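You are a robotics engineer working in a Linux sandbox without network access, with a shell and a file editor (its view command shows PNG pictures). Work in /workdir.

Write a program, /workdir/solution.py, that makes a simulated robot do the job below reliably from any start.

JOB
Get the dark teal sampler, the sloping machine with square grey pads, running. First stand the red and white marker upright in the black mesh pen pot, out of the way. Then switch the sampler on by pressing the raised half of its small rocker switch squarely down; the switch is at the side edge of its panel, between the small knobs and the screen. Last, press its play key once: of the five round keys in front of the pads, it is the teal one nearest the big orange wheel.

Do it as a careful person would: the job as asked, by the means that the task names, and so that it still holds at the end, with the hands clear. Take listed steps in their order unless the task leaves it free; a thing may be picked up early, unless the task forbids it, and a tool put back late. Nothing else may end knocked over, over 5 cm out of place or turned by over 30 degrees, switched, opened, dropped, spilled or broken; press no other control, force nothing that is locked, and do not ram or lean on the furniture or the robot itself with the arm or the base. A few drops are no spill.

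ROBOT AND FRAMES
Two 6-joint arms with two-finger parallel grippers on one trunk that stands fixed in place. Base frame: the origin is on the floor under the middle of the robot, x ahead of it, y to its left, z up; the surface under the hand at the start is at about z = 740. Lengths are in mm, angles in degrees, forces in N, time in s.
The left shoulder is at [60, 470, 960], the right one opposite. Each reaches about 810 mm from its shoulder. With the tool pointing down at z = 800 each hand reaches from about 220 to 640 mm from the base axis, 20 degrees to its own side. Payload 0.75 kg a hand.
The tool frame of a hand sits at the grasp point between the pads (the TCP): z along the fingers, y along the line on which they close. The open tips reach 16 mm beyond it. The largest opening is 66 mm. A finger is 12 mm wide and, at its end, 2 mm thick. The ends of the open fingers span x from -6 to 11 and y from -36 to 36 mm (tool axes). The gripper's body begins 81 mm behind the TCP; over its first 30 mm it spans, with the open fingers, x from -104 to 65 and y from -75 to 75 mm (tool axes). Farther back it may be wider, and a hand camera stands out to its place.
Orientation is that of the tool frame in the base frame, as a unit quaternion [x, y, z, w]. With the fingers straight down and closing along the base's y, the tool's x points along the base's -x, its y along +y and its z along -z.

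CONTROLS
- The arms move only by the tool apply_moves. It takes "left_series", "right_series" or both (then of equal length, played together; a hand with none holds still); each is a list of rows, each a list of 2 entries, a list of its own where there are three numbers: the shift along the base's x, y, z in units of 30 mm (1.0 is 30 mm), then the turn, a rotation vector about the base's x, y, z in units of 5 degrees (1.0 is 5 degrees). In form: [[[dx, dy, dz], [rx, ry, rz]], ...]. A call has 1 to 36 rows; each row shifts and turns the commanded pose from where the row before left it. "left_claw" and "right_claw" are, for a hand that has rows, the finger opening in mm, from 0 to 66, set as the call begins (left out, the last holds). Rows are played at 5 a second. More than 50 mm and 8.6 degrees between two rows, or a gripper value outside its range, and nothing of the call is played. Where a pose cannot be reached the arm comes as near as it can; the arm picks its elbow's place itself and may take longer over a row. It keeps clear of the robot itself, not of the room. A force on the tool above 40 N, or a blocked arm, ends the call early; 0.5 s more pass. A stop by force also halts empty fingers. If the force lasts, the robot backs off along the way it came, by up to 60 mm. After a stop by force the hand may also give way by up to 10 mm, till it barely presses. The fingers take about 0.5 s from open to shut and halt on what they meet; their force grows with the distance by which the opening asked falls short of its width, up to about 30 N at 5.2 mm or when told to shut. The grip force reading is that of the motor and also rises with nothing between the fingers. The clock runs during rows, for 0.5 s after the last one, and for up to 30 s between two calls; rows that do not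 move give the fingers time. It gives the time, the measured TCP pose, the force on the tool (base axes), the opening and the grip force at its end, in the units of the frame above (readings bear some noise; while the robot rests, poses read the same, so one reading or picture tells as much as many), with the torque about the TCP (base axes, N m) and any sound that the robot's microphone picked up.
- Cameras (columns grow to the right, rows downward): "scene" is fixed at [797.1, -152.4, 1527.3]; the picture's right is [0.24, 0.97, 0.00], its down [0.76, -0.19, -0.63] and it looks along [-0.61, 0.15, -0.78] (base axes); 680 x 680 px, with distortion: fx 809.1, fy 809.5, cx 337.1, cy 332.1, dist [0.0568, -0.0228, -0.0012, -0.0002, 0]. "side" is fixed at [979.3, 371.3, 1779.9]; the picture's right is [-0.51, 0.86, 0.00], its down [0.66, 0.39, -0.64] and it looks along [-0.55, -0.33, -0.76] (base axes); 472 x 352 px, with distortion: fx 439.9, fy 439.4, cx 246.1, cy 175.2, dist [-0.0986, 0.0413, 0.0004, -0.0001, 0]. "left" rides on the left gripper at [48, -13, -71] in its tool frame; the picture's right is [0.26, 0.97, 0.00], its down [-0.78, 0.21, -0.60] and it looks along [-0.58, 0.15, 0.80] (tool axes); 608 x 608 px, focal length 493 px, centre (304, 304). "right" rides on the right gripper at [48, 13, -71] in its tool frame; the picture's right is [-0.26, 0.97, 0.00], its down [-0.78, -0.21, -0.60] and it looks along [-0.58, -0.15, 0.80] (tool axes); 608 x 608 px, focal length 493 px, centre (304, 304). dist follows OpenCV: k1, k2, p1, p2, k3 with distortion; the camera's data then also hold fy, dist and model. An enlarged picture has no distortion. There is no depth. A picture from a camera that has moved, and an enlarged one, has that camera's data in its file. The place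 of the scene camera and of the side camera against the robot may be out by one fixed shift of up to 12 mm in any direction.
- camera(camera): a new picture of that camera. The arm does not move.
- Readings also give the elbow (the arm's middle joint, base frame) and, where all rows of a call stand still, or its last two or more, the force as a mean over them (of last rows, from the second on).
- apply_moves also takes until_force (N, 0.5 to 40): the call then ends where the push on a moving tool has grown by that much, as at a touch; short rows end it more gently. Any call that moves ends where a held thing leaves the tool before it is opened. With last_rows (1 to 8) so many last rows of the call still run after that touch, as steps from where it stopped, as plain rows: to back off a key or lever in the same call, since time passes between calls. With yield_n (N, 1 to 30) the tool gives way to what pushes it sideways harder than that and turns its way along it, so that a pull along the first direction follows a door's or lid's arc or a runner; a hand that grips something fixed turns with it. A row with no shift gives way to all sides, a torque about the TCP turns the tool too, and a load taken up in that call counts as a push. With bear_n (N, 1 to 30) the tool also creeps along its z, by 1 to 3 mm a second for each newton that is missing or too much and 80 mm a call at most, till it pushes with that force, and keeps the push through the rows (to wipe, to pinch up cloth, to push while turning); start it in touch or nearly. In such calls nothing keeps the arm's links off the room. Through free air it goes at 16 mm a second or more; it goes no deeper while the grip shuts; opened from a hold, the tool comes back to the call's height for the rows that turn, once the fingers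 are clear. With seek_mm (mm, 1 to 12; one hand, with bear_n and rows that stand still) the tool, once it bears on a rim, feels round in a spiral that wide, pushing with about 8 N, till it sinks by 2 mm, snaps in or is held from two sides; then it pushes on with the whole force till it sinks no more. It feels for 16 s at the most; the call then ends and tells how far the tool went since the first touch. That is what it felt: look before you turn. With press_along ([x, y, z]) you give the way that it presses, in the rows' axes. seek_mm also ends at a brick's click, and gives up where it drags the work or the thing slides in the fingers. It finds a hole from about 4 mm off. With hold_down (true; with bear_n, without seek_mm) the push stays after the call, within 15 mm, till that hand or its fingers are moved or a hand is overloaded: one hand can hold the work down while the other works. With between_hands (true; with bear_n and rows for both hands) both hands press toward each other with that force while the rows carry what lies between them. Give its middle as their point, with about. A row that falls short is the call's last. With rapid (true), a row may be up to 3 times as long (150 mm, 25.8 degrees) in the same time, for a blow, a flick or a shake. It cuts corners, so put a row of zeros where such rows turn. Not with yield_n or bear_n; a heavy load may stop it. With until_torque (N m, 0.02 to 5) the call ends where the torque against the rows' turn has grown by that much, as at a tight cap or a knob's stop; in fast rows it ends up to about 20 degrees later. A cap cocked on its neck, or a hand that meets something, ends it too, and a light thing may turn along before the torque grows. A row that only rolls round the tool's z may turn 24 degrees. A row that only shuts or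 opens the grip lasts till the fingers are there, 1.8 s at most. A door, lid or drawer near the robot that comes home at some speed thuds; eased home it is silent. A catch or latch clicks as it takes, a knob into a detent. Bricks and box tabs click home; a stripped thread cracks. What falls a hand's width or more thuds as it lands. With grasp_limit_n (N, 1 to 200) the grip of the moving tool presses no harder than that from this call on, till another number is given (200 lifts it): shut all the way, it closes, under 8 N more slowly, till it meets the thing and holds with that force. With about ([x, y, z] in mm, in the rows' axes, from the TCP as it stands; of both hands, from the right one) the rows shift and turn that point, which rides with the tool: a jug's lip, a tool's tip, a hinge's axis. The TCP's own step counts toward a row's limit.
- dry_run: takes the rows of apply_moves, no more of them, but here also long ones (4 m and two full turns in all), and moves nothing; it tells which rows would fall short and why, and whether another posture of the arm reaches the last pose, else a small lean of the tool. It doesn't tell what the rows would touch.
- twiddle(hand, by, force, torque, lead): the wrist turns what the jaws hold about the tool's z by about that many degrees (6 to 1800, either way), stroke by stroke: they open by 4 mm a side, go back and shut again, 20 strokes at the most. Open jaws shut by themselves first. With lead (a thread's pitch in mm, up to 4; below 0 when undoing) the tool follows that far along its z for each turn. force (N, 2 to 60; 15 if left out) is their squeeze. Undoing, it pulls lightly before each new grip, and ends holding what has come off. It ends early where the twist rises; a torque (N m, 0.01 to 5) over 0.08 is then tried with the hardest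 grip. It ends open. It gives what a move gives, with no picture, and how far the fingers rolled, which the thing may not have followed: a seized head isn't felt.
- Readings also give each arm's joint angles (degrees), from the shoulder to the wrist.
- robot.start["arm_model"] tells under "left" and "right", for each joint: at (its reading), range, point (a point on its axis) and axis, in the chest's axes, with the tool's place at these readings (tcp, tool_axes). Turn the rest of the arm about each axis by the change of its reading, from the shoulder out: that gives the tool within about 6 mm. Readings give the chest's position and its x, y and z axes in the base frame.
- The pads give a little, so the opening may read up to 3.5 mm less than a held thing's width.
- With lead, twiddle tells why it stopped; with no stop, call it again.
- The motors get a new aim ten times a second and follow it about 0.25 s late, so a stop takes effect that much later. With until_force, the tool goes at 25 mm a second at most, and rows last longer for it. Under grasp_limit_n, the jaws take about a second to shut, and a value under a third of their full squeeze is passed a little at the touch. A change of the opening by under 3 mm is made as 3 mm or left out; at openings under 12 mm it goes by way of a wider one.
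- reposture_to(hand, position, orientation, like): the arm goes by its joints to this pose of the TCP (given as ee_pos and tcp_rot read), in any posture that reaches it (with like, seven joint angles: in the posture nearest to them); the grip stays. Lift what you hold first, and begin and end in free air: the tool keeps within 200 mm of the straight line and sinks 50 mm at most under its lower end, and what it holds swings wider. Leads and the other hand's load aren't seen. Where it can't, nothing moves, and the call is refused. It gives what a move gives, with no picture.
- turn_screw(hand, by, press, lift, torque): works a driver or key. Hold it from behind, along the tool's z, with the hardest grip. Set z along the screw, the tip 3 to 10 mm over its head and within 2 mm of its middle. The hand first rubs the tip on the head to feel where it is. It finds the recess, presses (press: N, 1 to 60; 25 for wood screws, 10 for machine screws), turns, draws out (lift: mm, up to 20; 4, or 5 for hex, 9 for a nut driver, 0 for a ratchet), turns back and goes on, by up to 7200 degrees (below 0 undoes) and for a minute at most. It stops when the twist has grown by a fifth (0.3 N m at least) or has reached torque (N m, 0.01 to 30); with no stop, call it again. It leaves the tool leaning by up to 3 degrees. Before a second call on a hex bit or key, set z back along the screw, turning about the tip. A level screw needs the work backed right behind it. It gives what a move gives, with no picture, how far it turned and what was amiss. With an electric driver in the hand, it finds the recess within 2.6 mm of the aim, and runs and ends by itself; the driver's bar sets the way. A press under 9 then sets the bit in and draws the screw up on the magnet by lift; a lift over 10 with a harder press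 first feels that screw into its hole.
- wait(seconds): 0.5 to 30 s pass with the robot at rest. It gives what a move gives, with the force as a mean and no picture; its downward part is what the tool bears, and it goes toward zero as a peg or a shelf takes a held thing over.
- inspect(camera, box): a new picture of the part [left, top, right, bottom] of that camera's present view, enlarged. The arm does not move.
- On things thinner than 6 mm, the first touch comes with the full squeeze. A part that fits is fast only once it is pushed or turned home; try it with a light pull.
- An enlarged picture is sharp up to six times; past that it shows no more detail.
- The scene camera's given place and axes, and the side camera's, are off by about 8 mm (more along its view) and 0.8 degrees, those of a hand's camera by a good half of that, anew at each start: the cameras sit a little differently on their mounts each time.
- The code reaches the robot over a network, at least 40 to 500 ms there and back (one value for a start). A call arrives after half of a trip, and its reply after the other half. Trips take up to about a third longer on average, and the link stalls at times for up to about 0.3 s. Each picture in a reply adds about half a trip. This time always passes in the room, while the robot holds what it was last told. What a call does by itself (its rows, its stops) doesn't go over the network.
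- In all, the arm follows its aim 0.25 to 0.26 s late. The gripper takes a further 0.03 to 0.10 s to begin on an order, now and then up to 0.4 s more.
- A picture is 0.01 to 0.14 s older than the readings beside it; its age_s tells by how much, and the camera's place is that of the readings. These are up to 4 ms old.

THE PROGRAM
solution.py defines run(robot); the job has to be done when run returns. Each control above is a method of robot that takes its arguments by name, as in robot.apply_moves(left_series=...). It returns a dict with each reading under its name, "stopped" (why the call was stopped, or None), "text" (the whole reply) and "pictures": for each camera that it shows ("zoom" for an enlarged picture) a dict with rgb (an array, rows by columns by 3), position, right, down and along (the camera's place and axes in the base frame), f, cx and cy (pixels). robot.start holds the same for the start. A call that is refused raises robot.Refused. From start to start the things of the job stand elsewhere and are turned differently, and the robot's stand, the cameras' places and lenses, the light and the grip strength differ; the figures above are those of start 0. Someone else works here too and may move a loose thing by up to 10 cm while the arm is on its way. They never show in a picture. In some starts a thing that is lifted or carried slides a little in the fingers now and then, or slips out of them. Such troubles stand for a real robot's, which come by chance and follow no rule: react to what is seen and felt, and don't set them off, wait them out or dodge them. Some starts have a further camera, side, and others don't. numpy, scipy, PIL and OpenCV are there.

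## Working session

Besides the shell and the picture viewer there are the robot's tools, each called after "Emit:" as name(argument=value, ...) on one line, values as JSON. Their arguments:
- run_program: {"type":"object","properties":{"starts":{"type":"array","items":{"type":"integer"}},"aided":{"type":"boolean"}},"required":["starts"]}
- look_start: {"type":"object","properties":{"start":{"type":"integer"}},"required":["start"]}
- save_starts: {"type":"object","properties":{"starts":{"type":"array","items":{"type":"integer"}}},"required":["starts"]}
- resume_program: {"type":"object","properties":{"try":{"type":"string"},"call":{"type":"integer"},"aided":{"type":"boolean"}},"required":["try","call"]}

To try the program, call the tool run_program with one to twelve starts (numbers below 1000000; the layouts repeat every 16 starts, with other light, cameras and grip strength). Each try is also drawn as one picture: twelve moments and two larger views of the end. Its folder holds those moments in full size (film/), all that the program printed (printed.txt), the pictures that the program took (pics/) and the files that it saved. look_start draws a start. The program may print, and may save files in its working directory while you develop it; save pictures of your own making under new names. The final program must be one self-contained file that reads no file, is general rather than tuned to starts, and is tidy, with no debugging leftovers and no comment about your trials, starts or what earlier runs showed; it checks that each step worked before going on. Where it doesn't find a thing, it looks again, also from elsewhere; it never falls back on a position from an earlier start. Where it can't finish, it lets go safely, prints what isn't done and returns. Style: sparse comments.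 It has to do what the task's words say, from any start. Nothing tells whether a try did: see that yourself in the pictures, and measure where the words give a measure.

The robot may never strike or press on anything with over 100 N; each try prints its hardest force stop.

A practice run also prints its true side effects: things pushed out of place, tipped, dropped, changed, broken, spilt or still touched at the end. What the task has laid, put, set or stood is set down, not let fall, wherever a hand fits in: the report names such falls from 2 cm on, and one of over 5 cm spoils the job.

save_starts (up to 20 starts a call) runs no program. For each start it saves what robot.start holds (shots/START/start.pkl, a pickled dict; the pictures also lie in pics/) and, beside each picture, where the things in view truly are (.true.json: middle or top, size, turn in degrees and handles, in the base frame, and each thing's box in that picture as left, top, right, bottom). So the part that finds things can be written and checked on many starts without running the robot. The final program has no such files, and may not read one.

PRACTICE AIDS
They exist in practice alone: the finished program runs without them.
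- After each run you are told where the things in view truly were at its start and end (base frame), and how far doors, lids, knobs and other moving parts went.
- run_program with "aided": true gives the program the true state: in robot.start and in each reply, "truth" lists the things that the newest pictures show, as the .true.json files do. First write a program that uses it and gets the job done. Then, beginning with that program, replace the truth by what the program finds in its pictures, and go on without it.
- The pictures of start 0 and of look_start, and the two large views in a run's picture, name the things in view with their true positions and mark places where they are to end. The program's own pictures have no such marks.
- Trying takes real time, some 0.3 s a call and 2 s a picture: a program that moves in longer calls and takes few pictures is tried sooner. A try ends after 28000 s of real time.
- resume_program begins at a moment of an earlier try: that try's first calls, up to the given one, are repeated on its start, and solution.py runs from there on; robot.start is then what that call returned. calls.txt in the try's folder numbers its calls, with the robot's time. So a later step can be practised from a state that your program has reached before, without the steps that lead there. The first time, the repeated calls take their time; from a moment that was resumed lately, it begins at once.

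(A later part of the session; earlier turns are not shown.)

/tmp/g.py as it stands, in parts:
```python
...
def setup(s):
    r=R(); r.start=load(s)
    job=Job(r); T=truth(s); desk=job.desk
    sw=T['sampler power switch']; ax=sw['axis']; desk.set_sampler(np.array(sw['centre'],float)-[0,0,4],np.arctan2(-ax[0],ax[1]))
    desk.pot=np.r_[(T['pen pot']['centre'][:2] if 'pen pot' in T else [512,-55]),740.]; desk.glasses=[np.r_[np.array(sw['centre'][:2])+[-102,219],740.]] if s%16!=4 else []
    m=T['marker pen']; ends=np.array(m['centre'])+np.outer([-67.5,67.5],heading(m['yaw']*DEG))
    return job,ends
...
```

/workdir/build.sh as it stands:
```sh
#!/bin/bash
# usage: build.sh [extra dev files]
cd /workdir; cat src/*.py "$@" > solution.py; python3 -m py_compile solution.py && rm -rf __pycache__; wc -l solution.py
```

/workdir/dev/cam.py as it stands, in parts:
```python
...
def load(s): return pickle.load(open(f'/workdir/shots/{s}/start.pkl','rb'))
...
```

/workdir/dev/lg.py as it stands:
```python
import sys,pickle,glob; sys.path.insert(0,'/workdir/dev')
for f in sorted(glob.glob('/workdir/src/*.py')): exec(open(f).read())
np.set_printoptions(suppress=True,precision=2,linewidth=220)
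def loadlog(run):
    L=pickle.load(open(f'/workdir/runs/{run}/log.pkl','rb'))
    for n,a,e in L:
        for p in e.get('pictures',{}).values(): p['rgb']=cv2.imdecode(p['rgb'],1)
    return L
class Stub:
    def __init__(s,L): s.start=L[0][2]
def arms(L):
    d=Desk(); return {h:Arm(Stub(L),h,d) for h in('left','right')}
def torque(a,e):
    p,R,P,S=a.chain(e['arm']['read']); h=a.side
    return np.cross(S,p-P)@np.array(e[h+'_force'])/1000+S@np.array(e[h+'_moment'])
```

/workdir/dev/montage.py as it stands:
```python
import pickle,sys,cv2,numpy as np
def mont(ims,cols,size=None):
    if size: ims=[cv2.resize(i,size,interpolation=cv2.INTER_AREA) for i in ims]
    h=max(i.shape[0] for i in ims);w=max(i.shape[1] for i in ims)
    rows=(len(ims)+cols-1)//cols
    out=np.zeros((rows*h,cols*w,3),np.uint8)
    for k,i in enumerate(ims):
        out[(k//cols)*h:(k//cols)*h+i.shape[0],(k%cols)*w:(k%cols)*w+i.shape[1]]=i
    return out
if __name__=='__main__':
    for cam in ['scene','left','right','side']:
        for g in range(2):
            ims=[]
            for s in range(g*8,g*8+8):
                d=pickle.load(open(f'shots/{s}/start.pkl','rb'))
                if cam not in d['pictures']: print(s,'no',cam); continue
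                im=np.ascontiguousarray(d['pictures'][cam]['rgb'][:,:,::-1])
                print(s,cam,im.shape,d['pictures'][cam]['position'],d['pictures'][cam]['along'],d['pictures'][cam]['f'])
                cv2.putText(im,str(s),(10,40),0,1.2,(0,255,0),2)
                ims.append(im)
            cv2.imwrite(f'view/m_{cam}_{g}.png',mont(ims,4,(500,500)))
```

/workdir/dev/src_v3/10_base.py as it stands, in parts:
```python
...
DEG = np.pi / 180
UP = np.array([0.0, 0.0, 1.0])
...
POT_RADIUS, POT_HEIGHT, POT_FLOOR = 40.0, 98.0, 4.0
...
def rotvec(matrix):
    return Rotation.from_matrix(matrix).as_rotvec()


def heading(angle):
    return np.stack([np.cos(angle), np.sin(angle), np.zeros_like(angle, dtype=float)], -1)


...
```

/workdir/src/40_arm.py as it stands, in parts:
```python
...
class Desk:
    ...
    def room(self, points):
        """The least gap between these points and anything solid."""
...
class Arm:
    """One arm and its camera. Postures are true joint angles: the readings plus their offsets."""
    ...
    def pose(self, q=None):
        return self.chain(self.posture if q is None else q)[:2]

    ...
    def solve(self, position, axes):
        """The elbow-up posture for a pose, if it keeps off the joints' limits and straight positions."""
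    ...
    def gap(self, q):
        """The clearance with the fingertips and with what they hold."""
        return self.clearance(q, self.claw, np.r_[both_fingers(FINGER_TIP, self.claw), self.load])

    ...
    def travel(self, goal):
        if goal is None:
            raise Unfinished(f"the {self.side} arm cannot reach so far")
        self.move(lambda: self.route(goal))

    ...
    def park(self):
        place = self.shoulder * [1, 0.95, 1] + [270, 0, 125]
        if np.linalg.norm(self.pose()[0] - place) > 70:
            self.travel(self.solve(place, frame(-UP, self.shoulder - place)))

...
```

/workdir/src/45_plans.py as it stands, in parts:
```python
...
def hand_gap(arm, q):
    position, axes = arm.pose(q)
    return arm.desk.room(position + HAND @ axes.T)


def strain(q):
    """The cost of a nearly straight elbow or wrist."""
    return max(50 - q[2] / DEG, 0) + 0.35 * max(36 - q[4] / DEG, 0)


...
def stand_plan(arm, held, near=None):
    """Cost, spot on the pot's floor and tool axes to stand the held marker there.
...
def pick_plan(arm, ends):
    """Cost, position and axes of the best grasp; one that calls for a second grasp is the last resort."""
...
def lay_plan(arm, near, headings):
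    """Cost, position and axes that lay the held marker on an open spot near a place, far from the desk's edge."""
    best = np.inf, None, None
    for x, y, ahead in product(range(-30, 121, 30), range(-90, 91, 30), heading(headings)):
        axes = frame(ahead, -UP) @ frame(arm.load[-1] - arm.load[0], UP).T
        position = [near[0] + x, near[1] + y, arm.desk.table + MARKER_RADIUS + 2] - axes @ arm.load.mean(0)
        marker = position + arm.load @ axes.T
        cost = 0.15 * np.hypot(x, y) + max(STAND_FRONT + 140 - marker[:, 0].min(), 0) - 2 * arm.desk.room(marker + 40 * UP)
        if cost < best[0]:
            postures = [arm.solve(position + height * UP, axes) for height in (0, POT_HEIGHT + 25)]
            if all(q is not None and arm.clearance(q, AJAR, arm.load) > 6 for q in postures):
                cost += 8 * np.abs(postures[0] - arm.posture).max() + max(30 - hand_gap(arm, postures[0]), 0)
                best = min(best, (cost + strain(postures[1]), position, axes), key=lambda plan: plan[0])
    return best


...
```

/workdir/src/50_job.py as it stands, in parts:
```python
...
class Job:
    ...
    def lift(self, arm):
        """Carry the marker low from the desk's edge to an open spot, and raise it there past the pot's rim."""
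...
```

```bash
cd /workdir/dev && cat > g3.py <<'E'
from g import *
def follow(a,path,free=True):
    a.gaps.append(min(map(a.gap,path))); a.rows.append(len(path)); a.read=path[-1]
Arm.follow=follow; Arm.anchor=lambda a: setattr(a,'anchored',True)
rng=np.random.default_rng(int(sys.argv[2]) if len(sys.argv)>2 else 0)
for s in range(16):
    job,ends=setup(s); d=job.desk
    if sys.argv[1]=='moved':
        while True:
            e=ends.mean(0)+rng.uniform(30,100)*heading(rng.uniform(0,7))+np.outer([-67.5,67.5],heading(rng.uniform(0,7)))
            if d.room(np.linspace(*e,9)+30*UP)>22 and e[:,0].min()>210: ends=e; break
    for a in job.arms: a.gaps=[]; a.rows=[]; a.park()
    t=time.time()
    (cost,p,Rr),arm=min(((pick_plan(a,ends),a) for a in job.arms),key=lambda x:x[0][0])
    if p is None: print(s,'no pick',ends.round()); continue
    arm.read=arm.solve(p,Rr); arm.claw=0; arm.opening=17; arm.load=np.linspace(*(ends-p)@Rr,8); job.marker=ends.mean(0); arm.gaps=[]; arm.rows=[]
    held=arm.load[[0,-1]]; t1=time.time(); job.lift(arm); t2=time.time(); P,A=arm.pose(); m=P+held@A.T
    c,spot,axes=stand_plan(arm,held)
    if spot is not None: arm.travel(arm.solve(spot+125*UP-axes@max(held,key=np.linalg.norm),axes))
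    print(s,arm.side[0],'cost %.0f slant %.0f lean %.0f'%(cost,np.arcsin(abs(held[1,2]-held[0,2])/135)/DEG,np.arcsin(Rr[2,1])/DEG),ends.mean(0)[:2].round(),'->',m.mean(0)[:2].round(),'minx %.0f'%m[:,0].min(),'room %.0f'%d.room(np.linspace(*m,9)*[1,1,0]+790*UP),'lean %.0f'%(np.arcsin(A[2,1])/DEG),'turn %.0f'%(np.linalg.norm(rotvec(A@Rr.T))/DEG),'gaps',np.round(arm.gaps),arm.rows,'stand %.0f'%c,'%.1f %.1fs'%(t1-t,t2-t1))
E
python3 g3.py still > /tmp/a.txt & python3 g3.py moved > /tmp/b.txt; wait; cat /tmp/a.txt /tmp/b.txt; python3 y1.py 2>&1 | head -9; python3 t6.py | tail -12
```

```text
0 r cost 29 slant 21 lean 14 [245.  64.] -> [305.   4.] minx 297 room 50 lean -0 turn 14 gaps [12. 28. 38. 31.] [3, 8, 7, 53] stand 15 1.0 0.2s
1 l cost 11 slant 21 lean -0 [346.  64.] -> [346.  64.] minx 334 room 50 lean 0 turn 30 gaps [ 9. 26. 42. 30.] [3, 9, 7, 39] stand 6 0.9 0.1s
2 l cost 82 slant 7 lean 21 [304. 139.] -> [394.  79.] minx 331 room 50 lean -0 turn 21 gaps [13. 26. 46. 31.] [3, 5, 7, 41] stand 27 0.8 0.1s
3 l cost 59 slant 7 lean 21 [333. 116.] -> [393.  56.] minx 326 room 50 lean -0 turn 21 gaps [13. 26. 46. 31.] [3, 5, 7, 35] stand 27 1.0 0.1s
4 r cost 9 slant 21 lean 0 [288. -66.] -> [ 378. -156.] minx 311 room 50 lean -0 turn 30 gaps [ 9. 12. 25. 29.] [3, 19, 7, 31] stand 9 0.8 0.2s
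5 l cost 18 slant 21 lean -14 [281. 127.] -> [371. 127.] minx 308 room 50 lean 0 turn 33 gaps [12. 19. 19. 31.] [3, 13, 7, 63] stand 7 1.1 0.2s
6 l cost 21 slant 21 lean 0 [303.  91.] -> [333. 151.] minx 329 room 50 lean -0 turn 0 gaps [ 9. 26. 42. 31.] [3, 8, 7, 45] stand 6 1.1 0.1s
7 l cost 11 slant 21 lean -0 [354. 106.] -> [384. 106.] minx 319 room 50 lean -0 turn 0 gaps [ 9. 27. 42. 31.] [3, 3, 7, 36] stand 4 0.9 0.1s
8 l cost 67 slant 14 lean 21 [231.  61.] -> [351.  61.] minx 320 room 50 lean -0 turn 36 gaps [13. 30. 35. 31.] [3, 14, 7, 55] stand 16 0.9 0.2s
9 l cost 53 slant 14 lean 21 [253. 185.] -> [373.  95.] minx 321 room 50 lean -0 turn 36 gaps [13. 27. 46. 31.] [3, 37, 7, 52] stand 17 0.9 0.2s
10 l cost 20 slant 21 lean -14 [278.  63.] -> [338.   3.] minx 294 room 50 lean 0 turn 33 gaps [12. 21. 21. 31.] [3, 8, 7, 47] stand 6 0.9 0.2s
11 l cost 27 slant 14 lean 7 [325. 118.] -> [355.  88.] minx 320 room 50 lean -0 turn 31 gaps [10. 27. 43. 29.] [3, 11, 7, 60] stand 19 1.0 0.1s
12 l cost 20 slant 21 lean 0 [324. 140.] -> [354. 140.] minx 323 room 50 lean -0 turn 0 gaps [ 9. 27. 42. 31.] [3, 3, 7, 56] stand 5 0.8 0.1s
13 l cost 30 slant 21 lean -7 [351.  47.] -> [381.  47.] minx 315 room 50 lean -0 turn 7 gaps [10. 27. 41. 31.] [3, 5, 7, 46] stand 7 0.9 0.1s
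14 l cost 43 slant 14 lean -14 [277.  17.] -> [337. -13.] minx 298 room 50 lean 0 turn 14 gaps [12. 28. 41. 31.] [3, 3, 7, 31] stand 17 1.1 0.1s
15 l cost 22 slant 28 lean 0 [360.  39.] -> [390.  39.] minx 325 room 50 lean -0 turn 30 gaps [ 9. 26. 38. 31.] [3, 13, 7, 49] stand 4 1.2 0.1s
0 l cost 24 slant 21 lean 7 [273.  -3.] -> [393.  57.] minx 340 room 50 lean 0 turn 7 gaps [10. 13. 13. 31.] [3, 12, 7, 33] stand 6 0.9 0.1s
1 l cost 41 slant 21 lean 14 [434.  85.] -> [404.  85.] minx 350 room 50 lean -0 turn 33 gaps [12. 26. 36. 31.] [3, 11, 7, 43] stand 6 0.8 0.1s
2 l cost 5 slant 21 lean 0 [345. 129.] -> [405.  99.] minx 338 room 50 lean -0 turn 30 gaps [ 9. 26. 42. 31.] [3, 10, 7, 42] stand 5 0.5 0.1s
3 l cost 71 slant 7 lean -21 [283. 125.] -> [373.  35.] minx 307 room 50 lean 0 turn 21 gaps [13. 12. 15. 31.] [3, 13, 7, 58] stand 27 0.7 0.1s
4 r cost 16 slant 21 lean 7 [ 287. -105.] -> [ 347. -105.] minx 335 room 50 lean -0 turn 7 gaps [10. 27. 43. 31.] [3, 4, 7, 41] stand 9 0.8 0.1s
5 l cost 24 slant 14 lean -0 [290.  29.] -> [350.  89.] minx 339 room 49 lean -0 turn 0 gaps [ 9. 26. 42. 30.] [3, 7, 7, 65] stand 19 1.2 0.1s
6 l cost 21 slant 21 lean 0 [367.  87.] -> [397.  87.] minx 332 room 50 lean -0 turn 0 gaps [ 9. 27. 42. 31.] [3, 3, 7, 48] stand 6 1.1 0.1s
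7 l cost 22 slant 21 lean -14 [318.  64.] -> [348.  64.] minx 337 room 50 lean 0 turn 33 gaps [12. 29. 45. 30.] [3, 7, 7, 36] stand 4 1.1 0.1s
8 l cost 40 slant 7 lean -0 [263.  45.] -> [383. 105.] minx 318 room 50 lean 0 turn 30 gaps [ 9. 12. 14. 31.] [3, 12, 7, 42] stand 28 0.9 0.2s
9 l cost 55 slant 21 lean 21 [218. 246.] -> [278. 216.] minx 277 room 50 lean -0 turn 21 gaps [13. 19. 34. 31.] [3, 6, 7, 68] stand 6 0.8 0.2s
10 l cost 25 slant 21 lean 7 [320.  76.] -> [320.  76.] minx 264 room 50 lean 0 turn 7 gaps [10. 28. 37. 29.] [3, 3, 7, 87] stand 6 1.0 0.1s
11 l cost 7 slant 21 lean 0 [314.  82.] -> [374.  52.] minx 323 room 50 lean 0 turn 30 gaps [ 9. 26. 29. 31.] [3, 7, 7, 35] stand 7 1.0 0.1s
12 l cost 8 slant 21 lean 7 [380. 164.] -> [380. 164.] minx 337 room 50 lean -0 turn 31 gaps [10. 27. 43. 31.] [3, 8, 7, 52] stand 5 0.6 0.1s
13 l cost 37 slant 14 lean -0 [329.  -9.] -> [389.  -9.] minx 323 room 50 lean -0 turn 30 gaps [ 9. 26. 42. 31.] [3, 10, 7, 49] stand 19 1.0 0.1s
14 r cost 17 slant 21 lean -7 [302. -37.] -> [332.  -7.] minx 314 room 49 lean -0 turn 31 gaps [10. 27. 33. 31.] [3, 15, 7, 42] stand 10 1.1 0.1s
15 r cost 27 slant 21 lean -14 [426. 108.] -> [396.  78.] minx 387 room 50 lean -0 turn 33 gaps [12. 25. 34. 31.] [3, 36, 7, 45] stand 9 0.4 0.1s
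[ 18.88  16.72 101.28  -4.54  53.49   8.6 ] 8.700495248345447
[-23. -21. 115.  28.  75.  56.] [ 359. -499. 1066.] gap 66 8.156885035154133
[  8. -18. 112. -27.  75. -96.] [ 374. -516. 1071.] gap 83 12.054183122816767
[ 15.  -9. 104. -20.  94. -17.] [ 349. -462. 1056.] gap 89 13.110073497720421
[ -2. -15. 106.   0.  88.   5.] [ 341. -480. 1057.] gap 54 8.248111483445697
[-44. -20. 122.  46.  67. 100.] [ 365. -584. 1059.] gap 72 9.255646933762705
[-16. -13. 105.  -0.  88. -48.] [ 338. -548. 1057.] gap 59 8.223025199905166
[  6. -10. 102.  -5.  68. 134.] [ 432. -446. 1067.] gap 48 8.223025199905166
[ 26.  -4. 103. -18.  93.  34.] [ 351. -399. 1031.] gap 83 15.964079577200863
027_start6 29 old 0.95 new 0.74 [-0.   1.3  0.7] [0.1 1.3 1.1] 0.1/0.71 0.1/0.70 0.2/0.89
027_start7 31 old 0.91 new 0.70 [ 0.5 -0.2  0.7] [ 0.6 -0.  -0. ] 0.3/0.73 0.2/0.77 0.1/0.78
029_start18 30 old 0.90 new 0.73 [0.7 0.4 0.8] [0.6 0.7 0.2] 0.4/0.78 0.6/0.82 0.2/0.83
029_start19 28 old 0.88 new 0.74 [-0.1 -0.   0.4] [-0.1 -0.5 -0.1] 0.4/0.73 0.3/0.68 0.1/0.73
029_start19 30 old 0.86 new 0.67 [ 0.1 -0.2  0.7] [ 0.1 -0.6 -0.5] 0.3/0.63 0.6/0.59 0.8/0.78
029_start20 26 old 0.00 new -0.07 [-181.8 -113.     0.1] [-181.9 -113.    -0. ] 0.1/-0.08 3.6/-0.05 7.6/-0.05
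029_start20 83 old 0.91 new 0.72 [-0.4  0.2  1. ] [-0.4 -0.3 -0.8] 0.1/0.73 0.1/0.79 0.0/0.79
029_start20 85 old 0.91 new 0.62 [ 0.6 -0.1  0.7] [ 0.6 -0.5 -0.6] 0.0/0.65 0.1/0.55 0.0/0.53
029_start20 87 old 0.93 new 0.56 [ 0.2 -0.   1.2] [ 0.2 -0.4 -0.6] 0.2/0.58 0.1/0.64 0.1/0.44
030_start15 42 old 0.00 new -0.55 [ 5.4  6.4 -0.4] [ 6.4  5.5 -0.1] 4.0/-0.55 7.1/-0.56 1.5/-0.56
030_start15 44 old 0.00 new -0.05 [238.5 241.7   0.1] [238.3 241.9  -0. ] 3.5/-0.04 7.6/-0.08 2.0/-0.04
[0.71 0.84 0.9 ] [(4, array([0.06, 0.28, 1.05]), array([0.58, 0.78])), (8, array([0.06, 0.25, 1.34]), array([0.55, 0.77])), (11, array([0.08, 0.27, 1.74]), array([0.44, 0.77]))]
```

```bash
cd /workdir && python3 - <<'E'
def sub(f,a,b):
    s=open(f).read(); assert s.count(a)==1,(f,a,s.count(a)); open(f,'w').write(s.replace(a,b))
sub('src/45_plans.py','''for height in (0, POT_HEIGHT + 25)]
''','''for height in (0, 25, POT_HEIGHT + 25)]
''')
sub('src/45_plans.py','''                cost += 8 * np.abs(postures[0] - arm.posture).max() + max(30 - hand_gap(arm, postures[0]), 0)
                best = min(best, (cost + strain(postures[1]), position, axes), key=lambda plan: plan[0])
''','''                cost += 8 * np.abs(postures[1] - arm.posture).max() + 4 * max(25 - arm.gap(postures[1]), 0)
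                best = min(best, (cost + strain(postures[2]), position, axes), key=lambda plan: plan[0])
''')
E
cd dev && python3 g3.py still | cut -c1-170 | sed -n '5,6p;11p'; cd .. && ./build.sh dev/spy.py
```

```text
4 r cost 9 slant 21 lean 0 [288. -66.] -> [ 348. -156.] minx 281 room 50 lean -0 turn 30 gaps [ 9. 28. 35. 29.] [3, 24, 7, 32] stand 9 0.8 0.3s
5 l cost 18 slant 21 lean -14 [281. 127.] -> [341. 127.] minx 278 room 50 lean 0 turn 33 gaps [12. 27. 33. 30.] [3, 11, 7, 38] stand 7 1.1 0.3s
10 l cost 20 slant 21 lean -14 [278.  63.] -> [338. -27.] minx 294 room 50 lean 0 turn 33 gaps [12. 26. 36. 31.] [3, 7, 7, 46] stand 6 0.9 0.2s
1357 solution.py
```

Emit:
run_program(starts=[25,36,15,21,22,23], aided=true)

```text
start 25: the program ran to its end; ended at 231 s after 96 calls; force stops 0; side effects: none; picture: runs/033_start25/film.png
truly, at the start (base frame, mm): marker pen middle [253.0, 185.0, 749.0], turned -111.0 degrees; pen pot top [368.0, 230.0, 744.0], turned -116.0 degrees; sampler power switch middle [618.0, 67.0, 822.0], turned to -12.0 degrees (shut -12.0, open 12.0); sampler play key middle [564.0, -146.0, 807.0], slid to -0.0 (shut 0.0, open 2.0); pen pot middle [368.0, 230.0, 789.0], turned -116.0 degrees; drinking glass middle [516.0, 286.0, 799.0], turned -90.0 degrees; computer mouse scroll wheel middle [392.0, 420.0, 767.0], turned to -0.0 degrees (shut 0.0, open 360.0); sampler tempo wheel middle [514.0, 0.0, 814.0], turned to 90.0 degrees (shut 0.0, open 270.0); sampler bar key middle [516.0, -46.0, 806.0], slid to -0.0 (shut 0.0, open 2.0); computer mouse middle [365.0, 419.0, 761.0], turned -92.0 degrees; sampler step key middle [525.0, -66.0, 806.0], slid to -0.0 (shut 0.0, open 2.0); sampler tap key middle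 [535.0, -86.0, 806.0], slid to -0.0 (shut 0.0, open 2.0); sampler loop key middle [539.0, -35.0, 808.0], slid to -0.0 (shut 0.0, open 2.0); sampler undo key middle [544.0, -106.0, 806.0], slid to -0.0 (shut 0.0, open 2.0); sampler song key middle [549.0, -55.0, 808.0], slid to -0.0 (shut 0.0, open 2.0); sampler trim key middle [558.0, -75.0, 808.0], slid to -0.0 (shut 0.0, open 2.0)
truly, at the end (base frame, mm): marker pen middle [371.0, 231.0, 811.0], turned 139.0 degrees; pen pot top [368.0, 230.0, 744.0], turned -116.0 degrees; sampler power switch middle [619.0, 67.0, 823.0], turned to 12.0 degrees (shut -12.0, open 12.0); sampler play key middle [564.0, -146.0, 807.0], slid to -0.0 (shut 0.0, open 2.0); computer mouse scroll wheel middle [392.0, 420.0, 767.0], turned to -0.0 degrees (shut 0.0, open 360.0); computer mouse middle [365.0, 419.0, 761.0], turned -92.0 degrees; charging pad middle [462.0, 500.0, 745.0], turned -90.0 degrees; pen pot middle [368.0, 230.0, 789.0], turned -116.0 degrees; computer keyboard right key middle [316.0, 635.0, 747.0], slid to -0.0 (shut 0.0, open 2.0); computer keyboard up key middle [337.0, 639.0, 748.0], slid to -0.0 (shut 0.0, open 2.0); drinking glass middle [516.0, 286.0, 799.0], turned -90.0 degrees; pad controller pad eleven middle [518.0, -554.0, 762.0], slid to -0.0 (shut 0.0, open 2.0); computer keyboard close bracket key middle [378.0, 647.0, 751.0], slid to -0.0 (shut 0.0, open 2.0); computer keyboard enter key middle [356.0, 654.0, 750.0], slid to -0.0 (shut 0.0, open 2.0); computer keyboard delete key middle [399.0, 651.0, 753.0], slid to -0.0 (shut 0.0, open 2.0); computer keyboard down key middle [312.0, 656.0, 747.0], slid to -0.0 (shut 0.0, open 2.0)
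truly, parts that move: sampler power switch turns from -12 (shut) to 12 (open) degrees: -12 at the start, -12 to 12 on the way, 12 at the end; sampler play key slides from 0 (shut) to 2 (open) mm: -0 at the start, -0 to 2 on the way, -0 at the end; computer mouse scroll wheel turns from 0 (shut) to 360 (open) degrees: -0 at the start, -0 to -0 on the way, -0 at the end; sampler tempo wheel turns from 0 (shut) to 270 (open) degrees: 90 at the start, 90 to 90 on the way, 90 at the end; sampler bar key slides from 0 (shut) to 2 (open) mm: -0 at the start, -0 to -0 on the way, -0 at the end; sampler step key slides from 0 (shut) to 2 (open) mm: -0 at the start, -0 to -0 on the way, -0 at the end; sampler tap key slides from 0 (shut) to 2 (open) mm: -0 at the start, -0 to -0 on the way, -0 at the end; sampler loop key slides from 0 (shut) to 2 (open) mm: -0 at the start, -0 to -0 on the way, -0 at the end
laid down
press l 7 clicks 1
press r 5 clicks 1
Done: the marker stands in the pot, the sampler is on and its play key was pressed.
calls 97 pics 29 cpu 19

start 36: the program ran to its end; ended at 145 s after 63 calls; force stops 0; side effects: none; picture: runs/033_start36/film.png
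truly, at the start (base frame, mm): marker pen middle [288.0, -66.0, 749.0], turned 31.0 degrees; pen pot top [512.0, -55.0, 744.0], turned 41.0 degrees; sampler power switch middle [484.0, -389.0, 822.0], turned to -12.0 degrees (shut -12.0, open 12.0); sampler play key middle [296.0, -502.0, 807.0], slid to -0.0 (shut 0.0, open 2.0); looper track four key middle [577.0, -573.0, 993.0], slid to -0.0 (shut 0.0, open 2.0); looper track three key middle [640.0, -503.0, 993.0], slid to -0.0 (shut 0.0, open 2.0); sampler decay slider middle [384.0, -457.0, 819.0], slid to 4.0 (shut 0.0, open 50.0); sampler filter slider middle [400.0, -491.0, 822.0], slid to 30.0 (shut 0.0, open 50.0); looper track four level knob middle [631.0, -568.0, 1002.0], turned to 210.0 degrees (shut 0.0, open 270.0); sampler attack slider middle [397.0, -434.0, 820.0], slid to 8.0 (shut 0.0, open 50.0); sampler volume knob middle [415.0, -404.0, 823.0], turned to 135.0 degrees (shut 0.0, open 270.0); looper track four stop key middle [617.0, -609.0, 997.0], slid to -0.0 (shut 0.0, open 2.0); sampler pad six middle [384.0, -534.0, 817.0], slid to -0.0 (shut 0.0, open 2.0); sampler pad one middle [342.0, -519.0, 812.0], slid to -0.0 (shut 0.0, open 2.0); sampler load key middle [334.0, -468.0, 808.0], slid to -0.0 (shut 0.0, open 2.0); sampler trim key middle [342.0, -447.0, 808.0], slid to -0.0 (shut 0.0, open 2.0)
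truly, at the end (base frame, mm): marker pen middle [514.0, -54.0, 811.0], turned -17.0 degrees; pen pot top [512.0, -55.0, 744.0], turned 41.0 degrees; sampler power switch middle [485.0, -390.0, 823.0], turned to 12.0 degrees (shut -12.0, open 12.0); sampler play key middle [296.0, -502.0, 807.0], slid to -0.0 (shut 0.0, open 2.0); sampler decay slider middle [384.0, -457.0, 819.0], slid to 4.0 (shut 0.0, open 50.0); sampler filter slider middle [400.0, -491.0, 822.0], slid to 30.0 (shut 0.0, open 50.0); sampler attack slider middle [397.0, -434.0, 820.0], slid to 8.0 (shut 0.0, open 50.0); sampler load key middle [334.0, -468.0, 808.0], slid to -0.0 (shut 0.0, open 2.0); sampler trim key middle [342.0, -447.0, 808.0], slid to -0.0 (shut 0.0, open 2.0); sampler song key middle [350.0, -427.0, 808.0], slid to -0.0 (shut 0.0, open 2.0); sampler pad one middle [342.0, -519.0, 812.0], slid to -0.0 (shut 0.0, open 2.0); sampler volume knob middle [415.0, -404.0, 823.0], turned to 135.0 degrees (shut 0.0, open 270.0); sampler undo key middle [310.0, -459.0, 806.0], slid to -0.0 (shut 0.0, open 2.0); sampler tap key middle [318.0, -438.0, 806.0], slid to -0.0 (shut 0.0, open 2.0); sampler step key middle [325.0, -418.0, 806.0], slid to -0.0 (shut 0.0, open 2.0); sampler loop key middle [357.0, -406.0, 808.0], slid to -0.0 (shut 0.0, open 2.0)
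truly, parts that move: sampler power switch turns from -12 (shut) to 12 (open) degrees: -12 at the start, -12 to 12 on the way, 12 at the end; sampler play key slides from 0 (shut) to 2 (open) mm: -0 at the start, -0 to 2 on the way, -0 at the end; looper track four key slides from 0 (shut) to 2 (open) mm: -0 at the start, -0 to -0 on the way, -0 at the end; looper track three key slides from 0 (shut) to 2 (open) mm: -0 at the start, -0 to -0 on the way, -0 at the end; sampler decay slider slides from 0 (shut) to 50 (open) mm: 4 at the start, 4 to 4 on the way, 4 at the end; sampler filter slider slides from 0 (shut) to 50 (open) mm: 30 at the start, 30 to 30 on the way, 30 at the end; looper track four level knob turns from 0 (shut) to 270 (open) degrees: 210 at the start, 210 to 210 on the way, 210 at the end; sampler attack slider slides from 0 (shut) to 50 (open) mm: 8 at the start, 8 to 8 on the way, 8 at the end
press r 7 clicks 1
press r 5 clicks 1
Done: the marker stands in the pot, the sampler is on and its play key was pressed.
calls 64 pics 19 cpu 11

start 15: the program ran to its end; ended at 234 s after 84 calls; force stops 0; side effects: none; picture: runs/033_start15/film.png
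truly, at the start (base frame, mm): marker pen middle [360.0, 39.0, 749.0], turned 45.0 degrees; pen pot top [317.0, 171.0, 744.0], turned 175.0 degrees; sampler power switch middle [618.0, -33.0, 822.0], turned to -12.0 degrees (shut -12.0, open 12.0); sampler play key middle [564.0, -246.0, 807.0], slid to -0.0 (shut 0.0, open 2.0); pen pot middle [317.0, 171.0, 789.0], turned 175.0 degrees; drinking glass middle [516.0, 186.0, 799.0], turned -90.0 degrees; computer mouse scroll wheel middle [392.0, 321.0, 767.0], turned to -0.0 degrees (shut 0.0, open 360.0); computer mouse middle [365.0, 319.0, 761.0], turned -92.0 degrees; sampler tempo wheel middle [514.0, -100.0, 814.0], turned to 90.0 degrees (shut 0.0, open 270.0); sampler record gain knob middle [563.0, -58.0, 823.0], turned to 135.0 degrees (shut 0.0, open 270.0); sampler bar key middle [516.0, -146.0, 806.0], slid to -0.0 (shut 0.0, open 2.0); sampler step key middle [525.0, -166.0, 806.0], slid to -0.0 (shut 0.0, open 2.0); sampler tap key middle [535.0, -185.0, 806.0], slid to -0.0 (shut 0.0, open 2.0); midi keyboard high g key middle [631.0, 143.0, 794.0], turned to -0.0 degrees (shut 0.0, open 3.0); midi keyboard high a key middle [631.0, 119.0, 794.0], turned to -0.0 degrees (shut 0.0, open 3.0); midi keyboard high d key middle [626.0, 213.0, 794.0], turned to -0.0 degrees (shut 0.0, open 3.0)
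truly, at the end (base frame, mm): marker pen middle [316.0, 172.0, 811.0], turned 66.0 degrees; sampler power switch middle [618.0, -33.0, 823.0], turned to 12.0 degrees (shut -12.0, open 12.0); sampler play key middle [564.0, -246.0, 807.0], slid to -0.0 (shut 0.0, open 2.0); computer mouse scroll wheel middle [392.0, 321.0, 767.0], turned to -0.0 degrees (shut 0.0, open 360.0); computer mouse middle [365.0, 319.0, 761.0], turned -92.0 degrees; computer keyboard enter key middle [356.0, 554.0, 750.0], slid to -0.0 (shut 0.0, open 2.0); charging pad middle [462.0, 400.0, 745.0], turned -90.0 degrees; sampler record key middle [598.0, -318.0, 807.0], slid to -0.0 (shut 0.0, open 2.0); sampler save key middle [614.0, -355.0, 807.0], slid to -0.0 (shut 0.0, open 2.0); sampler stop key middle [581.0, -282.0, 807.0], slid to -0.0 (shut 0.0, open 2.0); sampler erase key middle [631.0, -391.0, 807.0], slid to -0.0 (shut 0.0, open 2.0); pen pot middle [317.0, 171.0, 789.0], turned 175.0 degrees; computer keyboard space key middle [289.0, 672.0, 747.0], slid to -0.0 (shut 0.0, open 2.0); computer keyboard middle [333.0, 670.0, 746.0], turned -79.0 degrees; pad controller pad eleven middle [518.0, -654.0, 762.0], slid to -0.0 (shut 0.0, open 2.0); sampler undo key middle [544.0, -205.0, 806.0], slid to -0.0 (shut 0.0, open 2.0)
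truly, parts that move: sampler power switch turns from -12 (shut) to 12 (open) degrees: -12 at the start, -12 to 12 on the way, 12 at the end; sampler play key slides from 0 (shut) to 2 (open) mm: -0 at the start, -0 to 2 on the way, -0 at the end; computer mouse scroll wheel turns from 0 (shut) to 360 (open) degrees: -0 at the start, -0 to -0 on the way, -0 at the end; sampler tempo wheel turns from 0 (shut) to 270 (open) degrees: 90 at the start, 90 to 90 on the way, 90 at the end; sampler record gain knob turns from 0 (shut) to 270 (open) degrees: 135 at the start, 135 to 135 on the way, 135 at the end; sampler bar key slides from 0 (shut) to 2 (open) mm: -0 at the start, -0 to -0 on the way, -0 at the end; sampler step key slides from 0 (shut) to 2 (open) mm: -0 at the start, -0 to -0 on the way, -0 at the end; sampler tap key slides from 0 (shut) to 2 (open) mm: -0 at the start, -0 to -0 on the way, -0 at the end
press r 7 clicks 1
press r 5 clicks 1
Done: the marker stands in the pot, the sampler is on and its play key was pressed.
calls 85 pics 24 cpu 20

start 21: the program ran to its end; ended at 243 s after 85 calls; force stops 0; side effects: none; picture: runs/033_start21/film.png
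truly, at the start (base frame, mm): marker pen middle [281.0, 127.0, 749.0], turned -51.0 degrees; pen pot top [401.0, 235.0, 744.0], turned 38.0 degrees; sampler power switch middle [618.0, 17.0, 822.0], turned to -12.0 degrees (shut -12.0, open 12.0); sampler play key middle [564.0, -196.0, 807.0], slid to -0.0 (shut 0.0, open 2.0); sampler bar key middle [516.0, -96.0, 806.0], slid to -0.0 (shut 0.0, open 2.0); sampler tempo wheel middle [514.0, -50.0, 814.0], turned to 90.0 degrees (shut 0.0, open 270.0); sampler step key middle [525.0, -116.0, 806.0], slid to -0.0 (shut 0.0, open 2.0); sampler tap key middle [535.0, -135.0, 806.0], slid to -0.0 (shut 0.0, open 2.0); sampler loop key middle [540.0, -85.0, 808.0], slid to -0.0 (shut 0.0, open 2.0); sampler undo key middle [544.0, -155.0, 806.0], slid to -0.0 (shut 0.0, open 2.0); sampler song key middle [549.0, -105.0, 808.0], slid to -0.0 (shut 0.0, open 2.0); sampler trim key middle [558.0, -125.0, 808.0], slid to -0.0 (shut 0.0, open 2.0); sampler load key middle [567.0, -144.0, 808.0], slid to -0.0 (shut 0.0, open 2.0); sampler record gain knob middle [563.0, -8.0, 823.0], turned to 135.0 degrees (shut 0.0, open 270.0); sampler volume knob middle [579.0, -42.0, 823.0], turned to 135.0 degrees (shut 0.0, open 270.0); sampler attack slider middle [588.0, -77.0, 820.0], slid to 8.0 (shut 0.0, open 50.0)
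truly, at the end (base frame, mm): marker pen middle [405.0, 256.0, 812.0], turned 80.0 degrees; pen pot top [401.0, 235.0, 744.0], turned 38.0 degrees; sampler power switch middle [618.0, 17.0, 823.0], turned to 12.0 degrees (shut -12.0, open 12.0); sampler play key middle [564.0, -196.0, 807.0], slid to -0.0 (shut 0.0, open 2.0); computer mouse scroll wheel middle [392.0, 371.0, 767.0], turned to -0.0 degrees (shut 0.0, open 360.0); computer mouse middle [365.0, 369.0, 761.0], turned -92.0 degrees; computer keyboard up key middle [337.0, 589.0, 748.0], slid to -0.0 (shut 0.0, open 2.0); computer keyboard right key middle [316.0, 585.0, 747.0], slid to -0.0 (shut 0.0, open 2.0); computer keyboard close bracket key middle [378.0, 597.0, 751.0], slid to -0.0 (shut 0.0, open 2.0); computer keyboard enter key middle [356.0, 604.0, 750.0], slid to -0.0 (shut 0.0, open 2.0); charging pad middle [462.0, 450.0, 745.0], turned -90.0 degrees; computer keyboard delete key middle [399.0, 601.0, 753.0], slid to -0.0 (shut 0.0, open 2.0); computer keyboard slash key middle [333.0, 610.0, 748.0], slid to -0.0 (shut 0.0, open 2.0); computer keyboard down key middle [312.0, 606.0, 747.0], slid to -0.0 (shut 0.0, open 2.0); computer keyboard open bracket key middle [374.0, 618.0, 751.0], slid to -0.0 (shut 0.0, open 2.0); computer keyboard minus key middle [395.0, 622.0, 753.0], slid to -0.0 (shut 0.0, open 2.0)
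truly, parts that move: sampler power switch turns from -12 (shut) to 12 (open) degrees: -12 at the start, -12 to 12 on the way, 12 at the end; sampler play key slides from 0 (shut) to 2 (open) mm: -0 at the start, -0 to 2 on the way, -0 at the end; sampler bar key slides from 0 (shut) to 2 (open) mm: -0 at the start, -0 to -0 on the way, -0 at the end; sampler tempo wheel turns from 0 (shut) to 270 (open) degrees: 90 at the start, 90 to 90 on the way, 90 at the end; sampler step key slides from 0 (shut) to 2 (open) mm: -0 at the start, -0 to -0 on the way, -0 at the end; sampler tap key slides from 0 (shut) to 2 (open) mm: -0 at the start, -0 to -0 on the way, -0 at the end; sampler loop key slides from 0 (shut) to 2 (open) mm: -0 at the start, -0 to -0 on the way, -0 at the end; sampler undo key slides from 0 (shut) to 2 (open) mm: -0 at the start, -0 to -0 on the way, -0 at the end
lost in follow_marker
press l 7 clicks 1
press r 5 clicks 1
Done: the marker stands in the pot, the sampler is on and its play key was pressed.
calls 86 pics 26 cpu 20

start 22: the program ran to its end; ended at 251 s after 102 calls; force stops 1, the hardest at 40 N; side effects: none; picture: runs/033_start22/film.png
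truly, at the start (base frame, mm): marker pen middle [303.0, 91.0, 749.0], turned 87.0 degrees; pen pot top [238.0, 241.0, 744.0], turned -136.0 degrees; sampler power switch middle [568.0, 17.0, 822.0], turned to -12.0 degrees (shut -12.0, open 12.0); sampler play key middle [514.0, -196.0, 807.0], slid to -0.0 (shut 0.0, open 2.0); pen pot middle [238.0, 241.0, 789.0], turned -136.0 degrees; drinking glass middle [466.0, 236.0, 799.0], turned -90.0 degrees; sampler record gain knob middle [513.0, -8.0, 823.0], turned to 135.0 degrees (shut 0.0, open 270.0); sampler tempo wheel middle [464.0, -50.0, 814.0], turned to 90.0 degrees (shut 0.0, open 270.0); sampler bar key middle [466.0, -96.0, 806.0], slid to -0.0 (shut 0.0, open 2.0); computer mouse scroll wheel middle [342.0, 371.0, 767.0], turned to -0.0 degrees (shut 0.0, open 360.0); sampler step key middle [475.0, -116.0, 806.0], slid to -0.0 (shut 0.0, open 2.0); midi keyboard high a key middle [581.0, 169.0, 794.0], turned to -0.0 degrees (shut 0.0, open 3.0); sampler volume knob middle [529.0, -42.0, 823.0], turned to 135.0 degrees (shut 0.0, open 270.0); computer mouse middle [315.0, 369.0, 761.0], turned -92.0 degrees; midi keyboard high g key middle [581.0, 193.0, 794.0], turned to -0.0 degrees (shut 0.0, open 3.0); sampler tap key middle [485.0, -135.0, 806.0], slid to -0.0 (shut 0.0, open 2.0)
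truly, at the end (base frame, mm): marker pen middle [241.0, 263.0, 812.0], turned 92.0 degrees; pen pot top [238.0, 241.0, 744.0], turned -136.0 degrees; sampler power switch middle [568.0, 17.0, 823.0], turned to 12.0 degrees (shut -12.0, open 12.0); sampler play key middle [514.0, -196.0, 807.0], slid to -0.0 (shut 0.0, open 2.0); computer mouse scroll wheel middle [342.0, 371.0, 767.0], turned to -0.0 degrees (shut 0.0, open 360.0); computer mouse middle [315.0, 369.0, 761.0], turned -92.0 degrees; charging pad middle [412.0, 450.0, 745.0], turned -90.0 degrees; computer keyboard close bracket key middle [328.0, 597.0, 751.0], slid to -0.0 (shut 0.0, open 2.0); computer keyboard delete key middle [349.0, 601.0, 753.0], slid to -0.0 (shut 0.0, open 2.0); computer keyboard up key middle [287.0, 589.0, 748.0], slid to -0.0 (shut 0.0, open 2.0); computer keyboard enter key middle [306.0, 604.0, 750.0], slid to -0.0 (shut 0.0, open 2.0); computer keyboard right key middle [266.0, 585.0, 747.0], slid to -0.0 (shut 0.0, open 2.0); computer keyboard open bracket key middle [324.0, 618.0, 751.0], slid to -0.0 (shut 0.0, open 2.0); computer keyboard minus key middle [345.0, 622.0, 753.0], slid to -0.0 (shut 0.0, open 2.0); computer keyboard slash key middle [283.0, 610.0, 748.0], slid to -0.0 (shut 0.0, open 2.0); pad controller pad eleven middle [468.0, -604.0, 762.0], slid to -0.0 (shut 0.0, open 2.0)
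truly, parts that move: sampler power switch turns from -12 (shut) to 12 (open) degrees: -12 at the start, -12 to 12 on the way, 12 at the end; sampler play key slides from 0 (shut) to 2 (open) mm: -0 at the start, -0 to 2 on the way, -0 at the end; sampler record gain knob turns from 0 (shut) to 270 (open) degrees: 135 at the start, 135 to 135 on the way, 135 at the end; sampler tempo wheel turns from 0 (shut) to 270 (open) degrees: 90 at the start, 90 to 90 on the way, 90 at the end; sampler bar key slides from 0 (shut) to 2 (open) mm: -0 at the start, -0 to -0 on the way, -0 at the end; computer mouse scroll wheel turns from 0 (shut) to 360 (open) degrees: -0 at the start, -0 to -0 on the way, -0 at the end; sampler step key slides from 0 (shut) to 2 (open) mm: -0 at the start, -0 to -0 on the way, -0 at the end; midi keyboard high a key turns from 0 (shut) to 3 (open) degrees: -0 at the start, -0 to -0 on the way, -0 at the end
stop: stopped in row 4 (left hand): the force on the tool passed its limit a elbow 41
lost in check_hold
press l 7 clicks 1
press r 5 clicks 1
Done: the marker stands in the pot, the sampler is on and its play key was pressed.
calls 103 pics 30 cpu 21

start 23: the program ran to its end; ended at 221 s after 77 calls; force stops 0; side effects: none; picture: runs/033_start23/film.png
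truly, at the start (base frame, mm): marker pen middle [354.0, 106.0, 749.0], turned 163.0 degrees; pen pot top [246.0, 290.0, 744.0], turned 100.0 degrees; sampler power switch middle [618.0, -33.0, 822.0], turned to -12.0 degrees (shut -12.0, open 12.0); sampler play key middle [564.0, -246.0, 807.0], slid to -0.0 (shut 0.0, open 2.0); pen pot middle [246.0, 290.0, 789.0], turned 100.0 degrees; sampler tempo wheel middle [514.0, -100.0, 814.0], turned to 90.0 degrees (shut 0.0, open 270.0); sampler bar key middle [516.0, -146.0, 806.0], slid to -0.0 (shut 0.0, open 2.0); sampler step key middle [525.0, -166.0, 806.0], slid to -0.0 (shut 0.0, open 2.0); sampler loop key middle [540.0, -135.0, 808.0], slid to -0.0 (shut 0.0, open 2.0); sampler record gain knob middle [563.0, -58.0, 823.0], turned to 135.0 degrees (shut 0.0, open 270.0); sampler tap key middle [535.0, -185.0, 806.0], slid to -0.0 (shut 0.0, open 2.0); sampler song key middle [549.0, -155.0, 808.0], slid to -0.0 (shut 0.0, open 2.0); drinking glass middle [516.0, 186.0, 799.0], turned -90.0 degrees; sampler volume knob middle [579.0, -92.0, 823.0], turned to 135.0 degrees (shut 0.0, open 270.0); computer mouse scroll wheel middle [392.0, 321.0, 767.0], turned to -0.0 degrees (shut 0.0, open 360.0); computer mouse middle [365.0, 319.0, 761.0], turned -92.0 degrees
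truly, at the end (base frame, mm): marker pen middle [251.0, 292.0, 811.0], turned 91.0 degrees; pen pot top [246.0, 290.0, 744.0], turned 100.0 degrees; sampler power switch middle [618.0, -33.0, 823.0], turned to 12.0 degrees (shut -12.0, open 12.0); sampler play key middle [564.0, -246.0, 807.0], slid to -0.0 (shut 0.0, open 2.0); computer mouse scroll wheel middle [392.0, 321.0, 767.0], turned to -0.0 degrees (shut 0.0, open 360.0); computer keyboard up key middle [337.0, 539.0, 748.0], slid to -0.0 (shut 0.0, open 2.0); computer keyboard right key middle [316.0, 535.0, 747.0], slid to -0.0 (shut 0.0, open 2.0); pen pot middle [246.0, 290.0, 789.0], turned 100.0 degrees; computer keyboard close bracket key middle [378.0, 547.0, 751.0], slid to -0.0 (shut 0.0, open 2.0); computer keyboard enter key middle [356.0, 554.0, 750.0], slid to -0.0 (shut 0.0, open 2.0); computer mouse middle [365.0, 319.0, 761.0], turned -92.0 degrees; computer keyboard slash key middle [333.0, 560.0, 748.0], slid to -0.0 (shut 0.0, open 2.0); computer keyboard down key middle [312.0, 556.0, 747.0], slid to -0.0 (shut 0.0, open 2.0); computer keyboard delete key middle [399.0, 551.0, 753.0], slid to -0.0 (shut 0.0, open 2.0); computer keyboard open bracket key middle [374.0, 568.0, 751.0], slid to -0.0 (shut 0.0, open 2.0); computer keyboard minus key middle [395.0, 572.0, 753.0], slid to -0.0 (shut 0.0, open 2.0)
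truly, parts that move: sampler power switch turns from -12 (shut) to 12 (open) degrees: -12 at the start, -12 to 12 on the way, 12 at the end; sampler play key slides from 0 (shut) to 2 (open) mm: -0 at the start, -0 to 2 on the way, -0 at the end; sampler tempo wheel turns from 0 (shut) to 270 (open) degrees: 90 at the start, 90 to 90 on the way, 90 at the end; sampler bar key slides from 0 (shut) to 2 (open) mm: -0 at the start, -0 to -0 on the way, -0 at the end; sampler step key slides from 0 (shut) to 2 (open) mm: -0 at the start, -0 to -0 on the way, -0 at the end; sampler loop key slides from 0 (shut) to 2 (open) mm: -0 at the start, -0 to -0 on the way, -0 at the end; sampler record gain knob turns from 0 (shut) to 270 (open) degrees: 135 at the start, 135 to 135 on the way, 135 at the end; sampler tap key slides from 0 (shut) to 2 (open) mm: -0 at the start, -0 to -0 on the way, -0 at the end
press r 7 clicks 1
press r 5 clicks 1
Done: the marker stands in the pot, the sampler is on and its play key was pressed.
calls 78 pics 23 cpu 18
```

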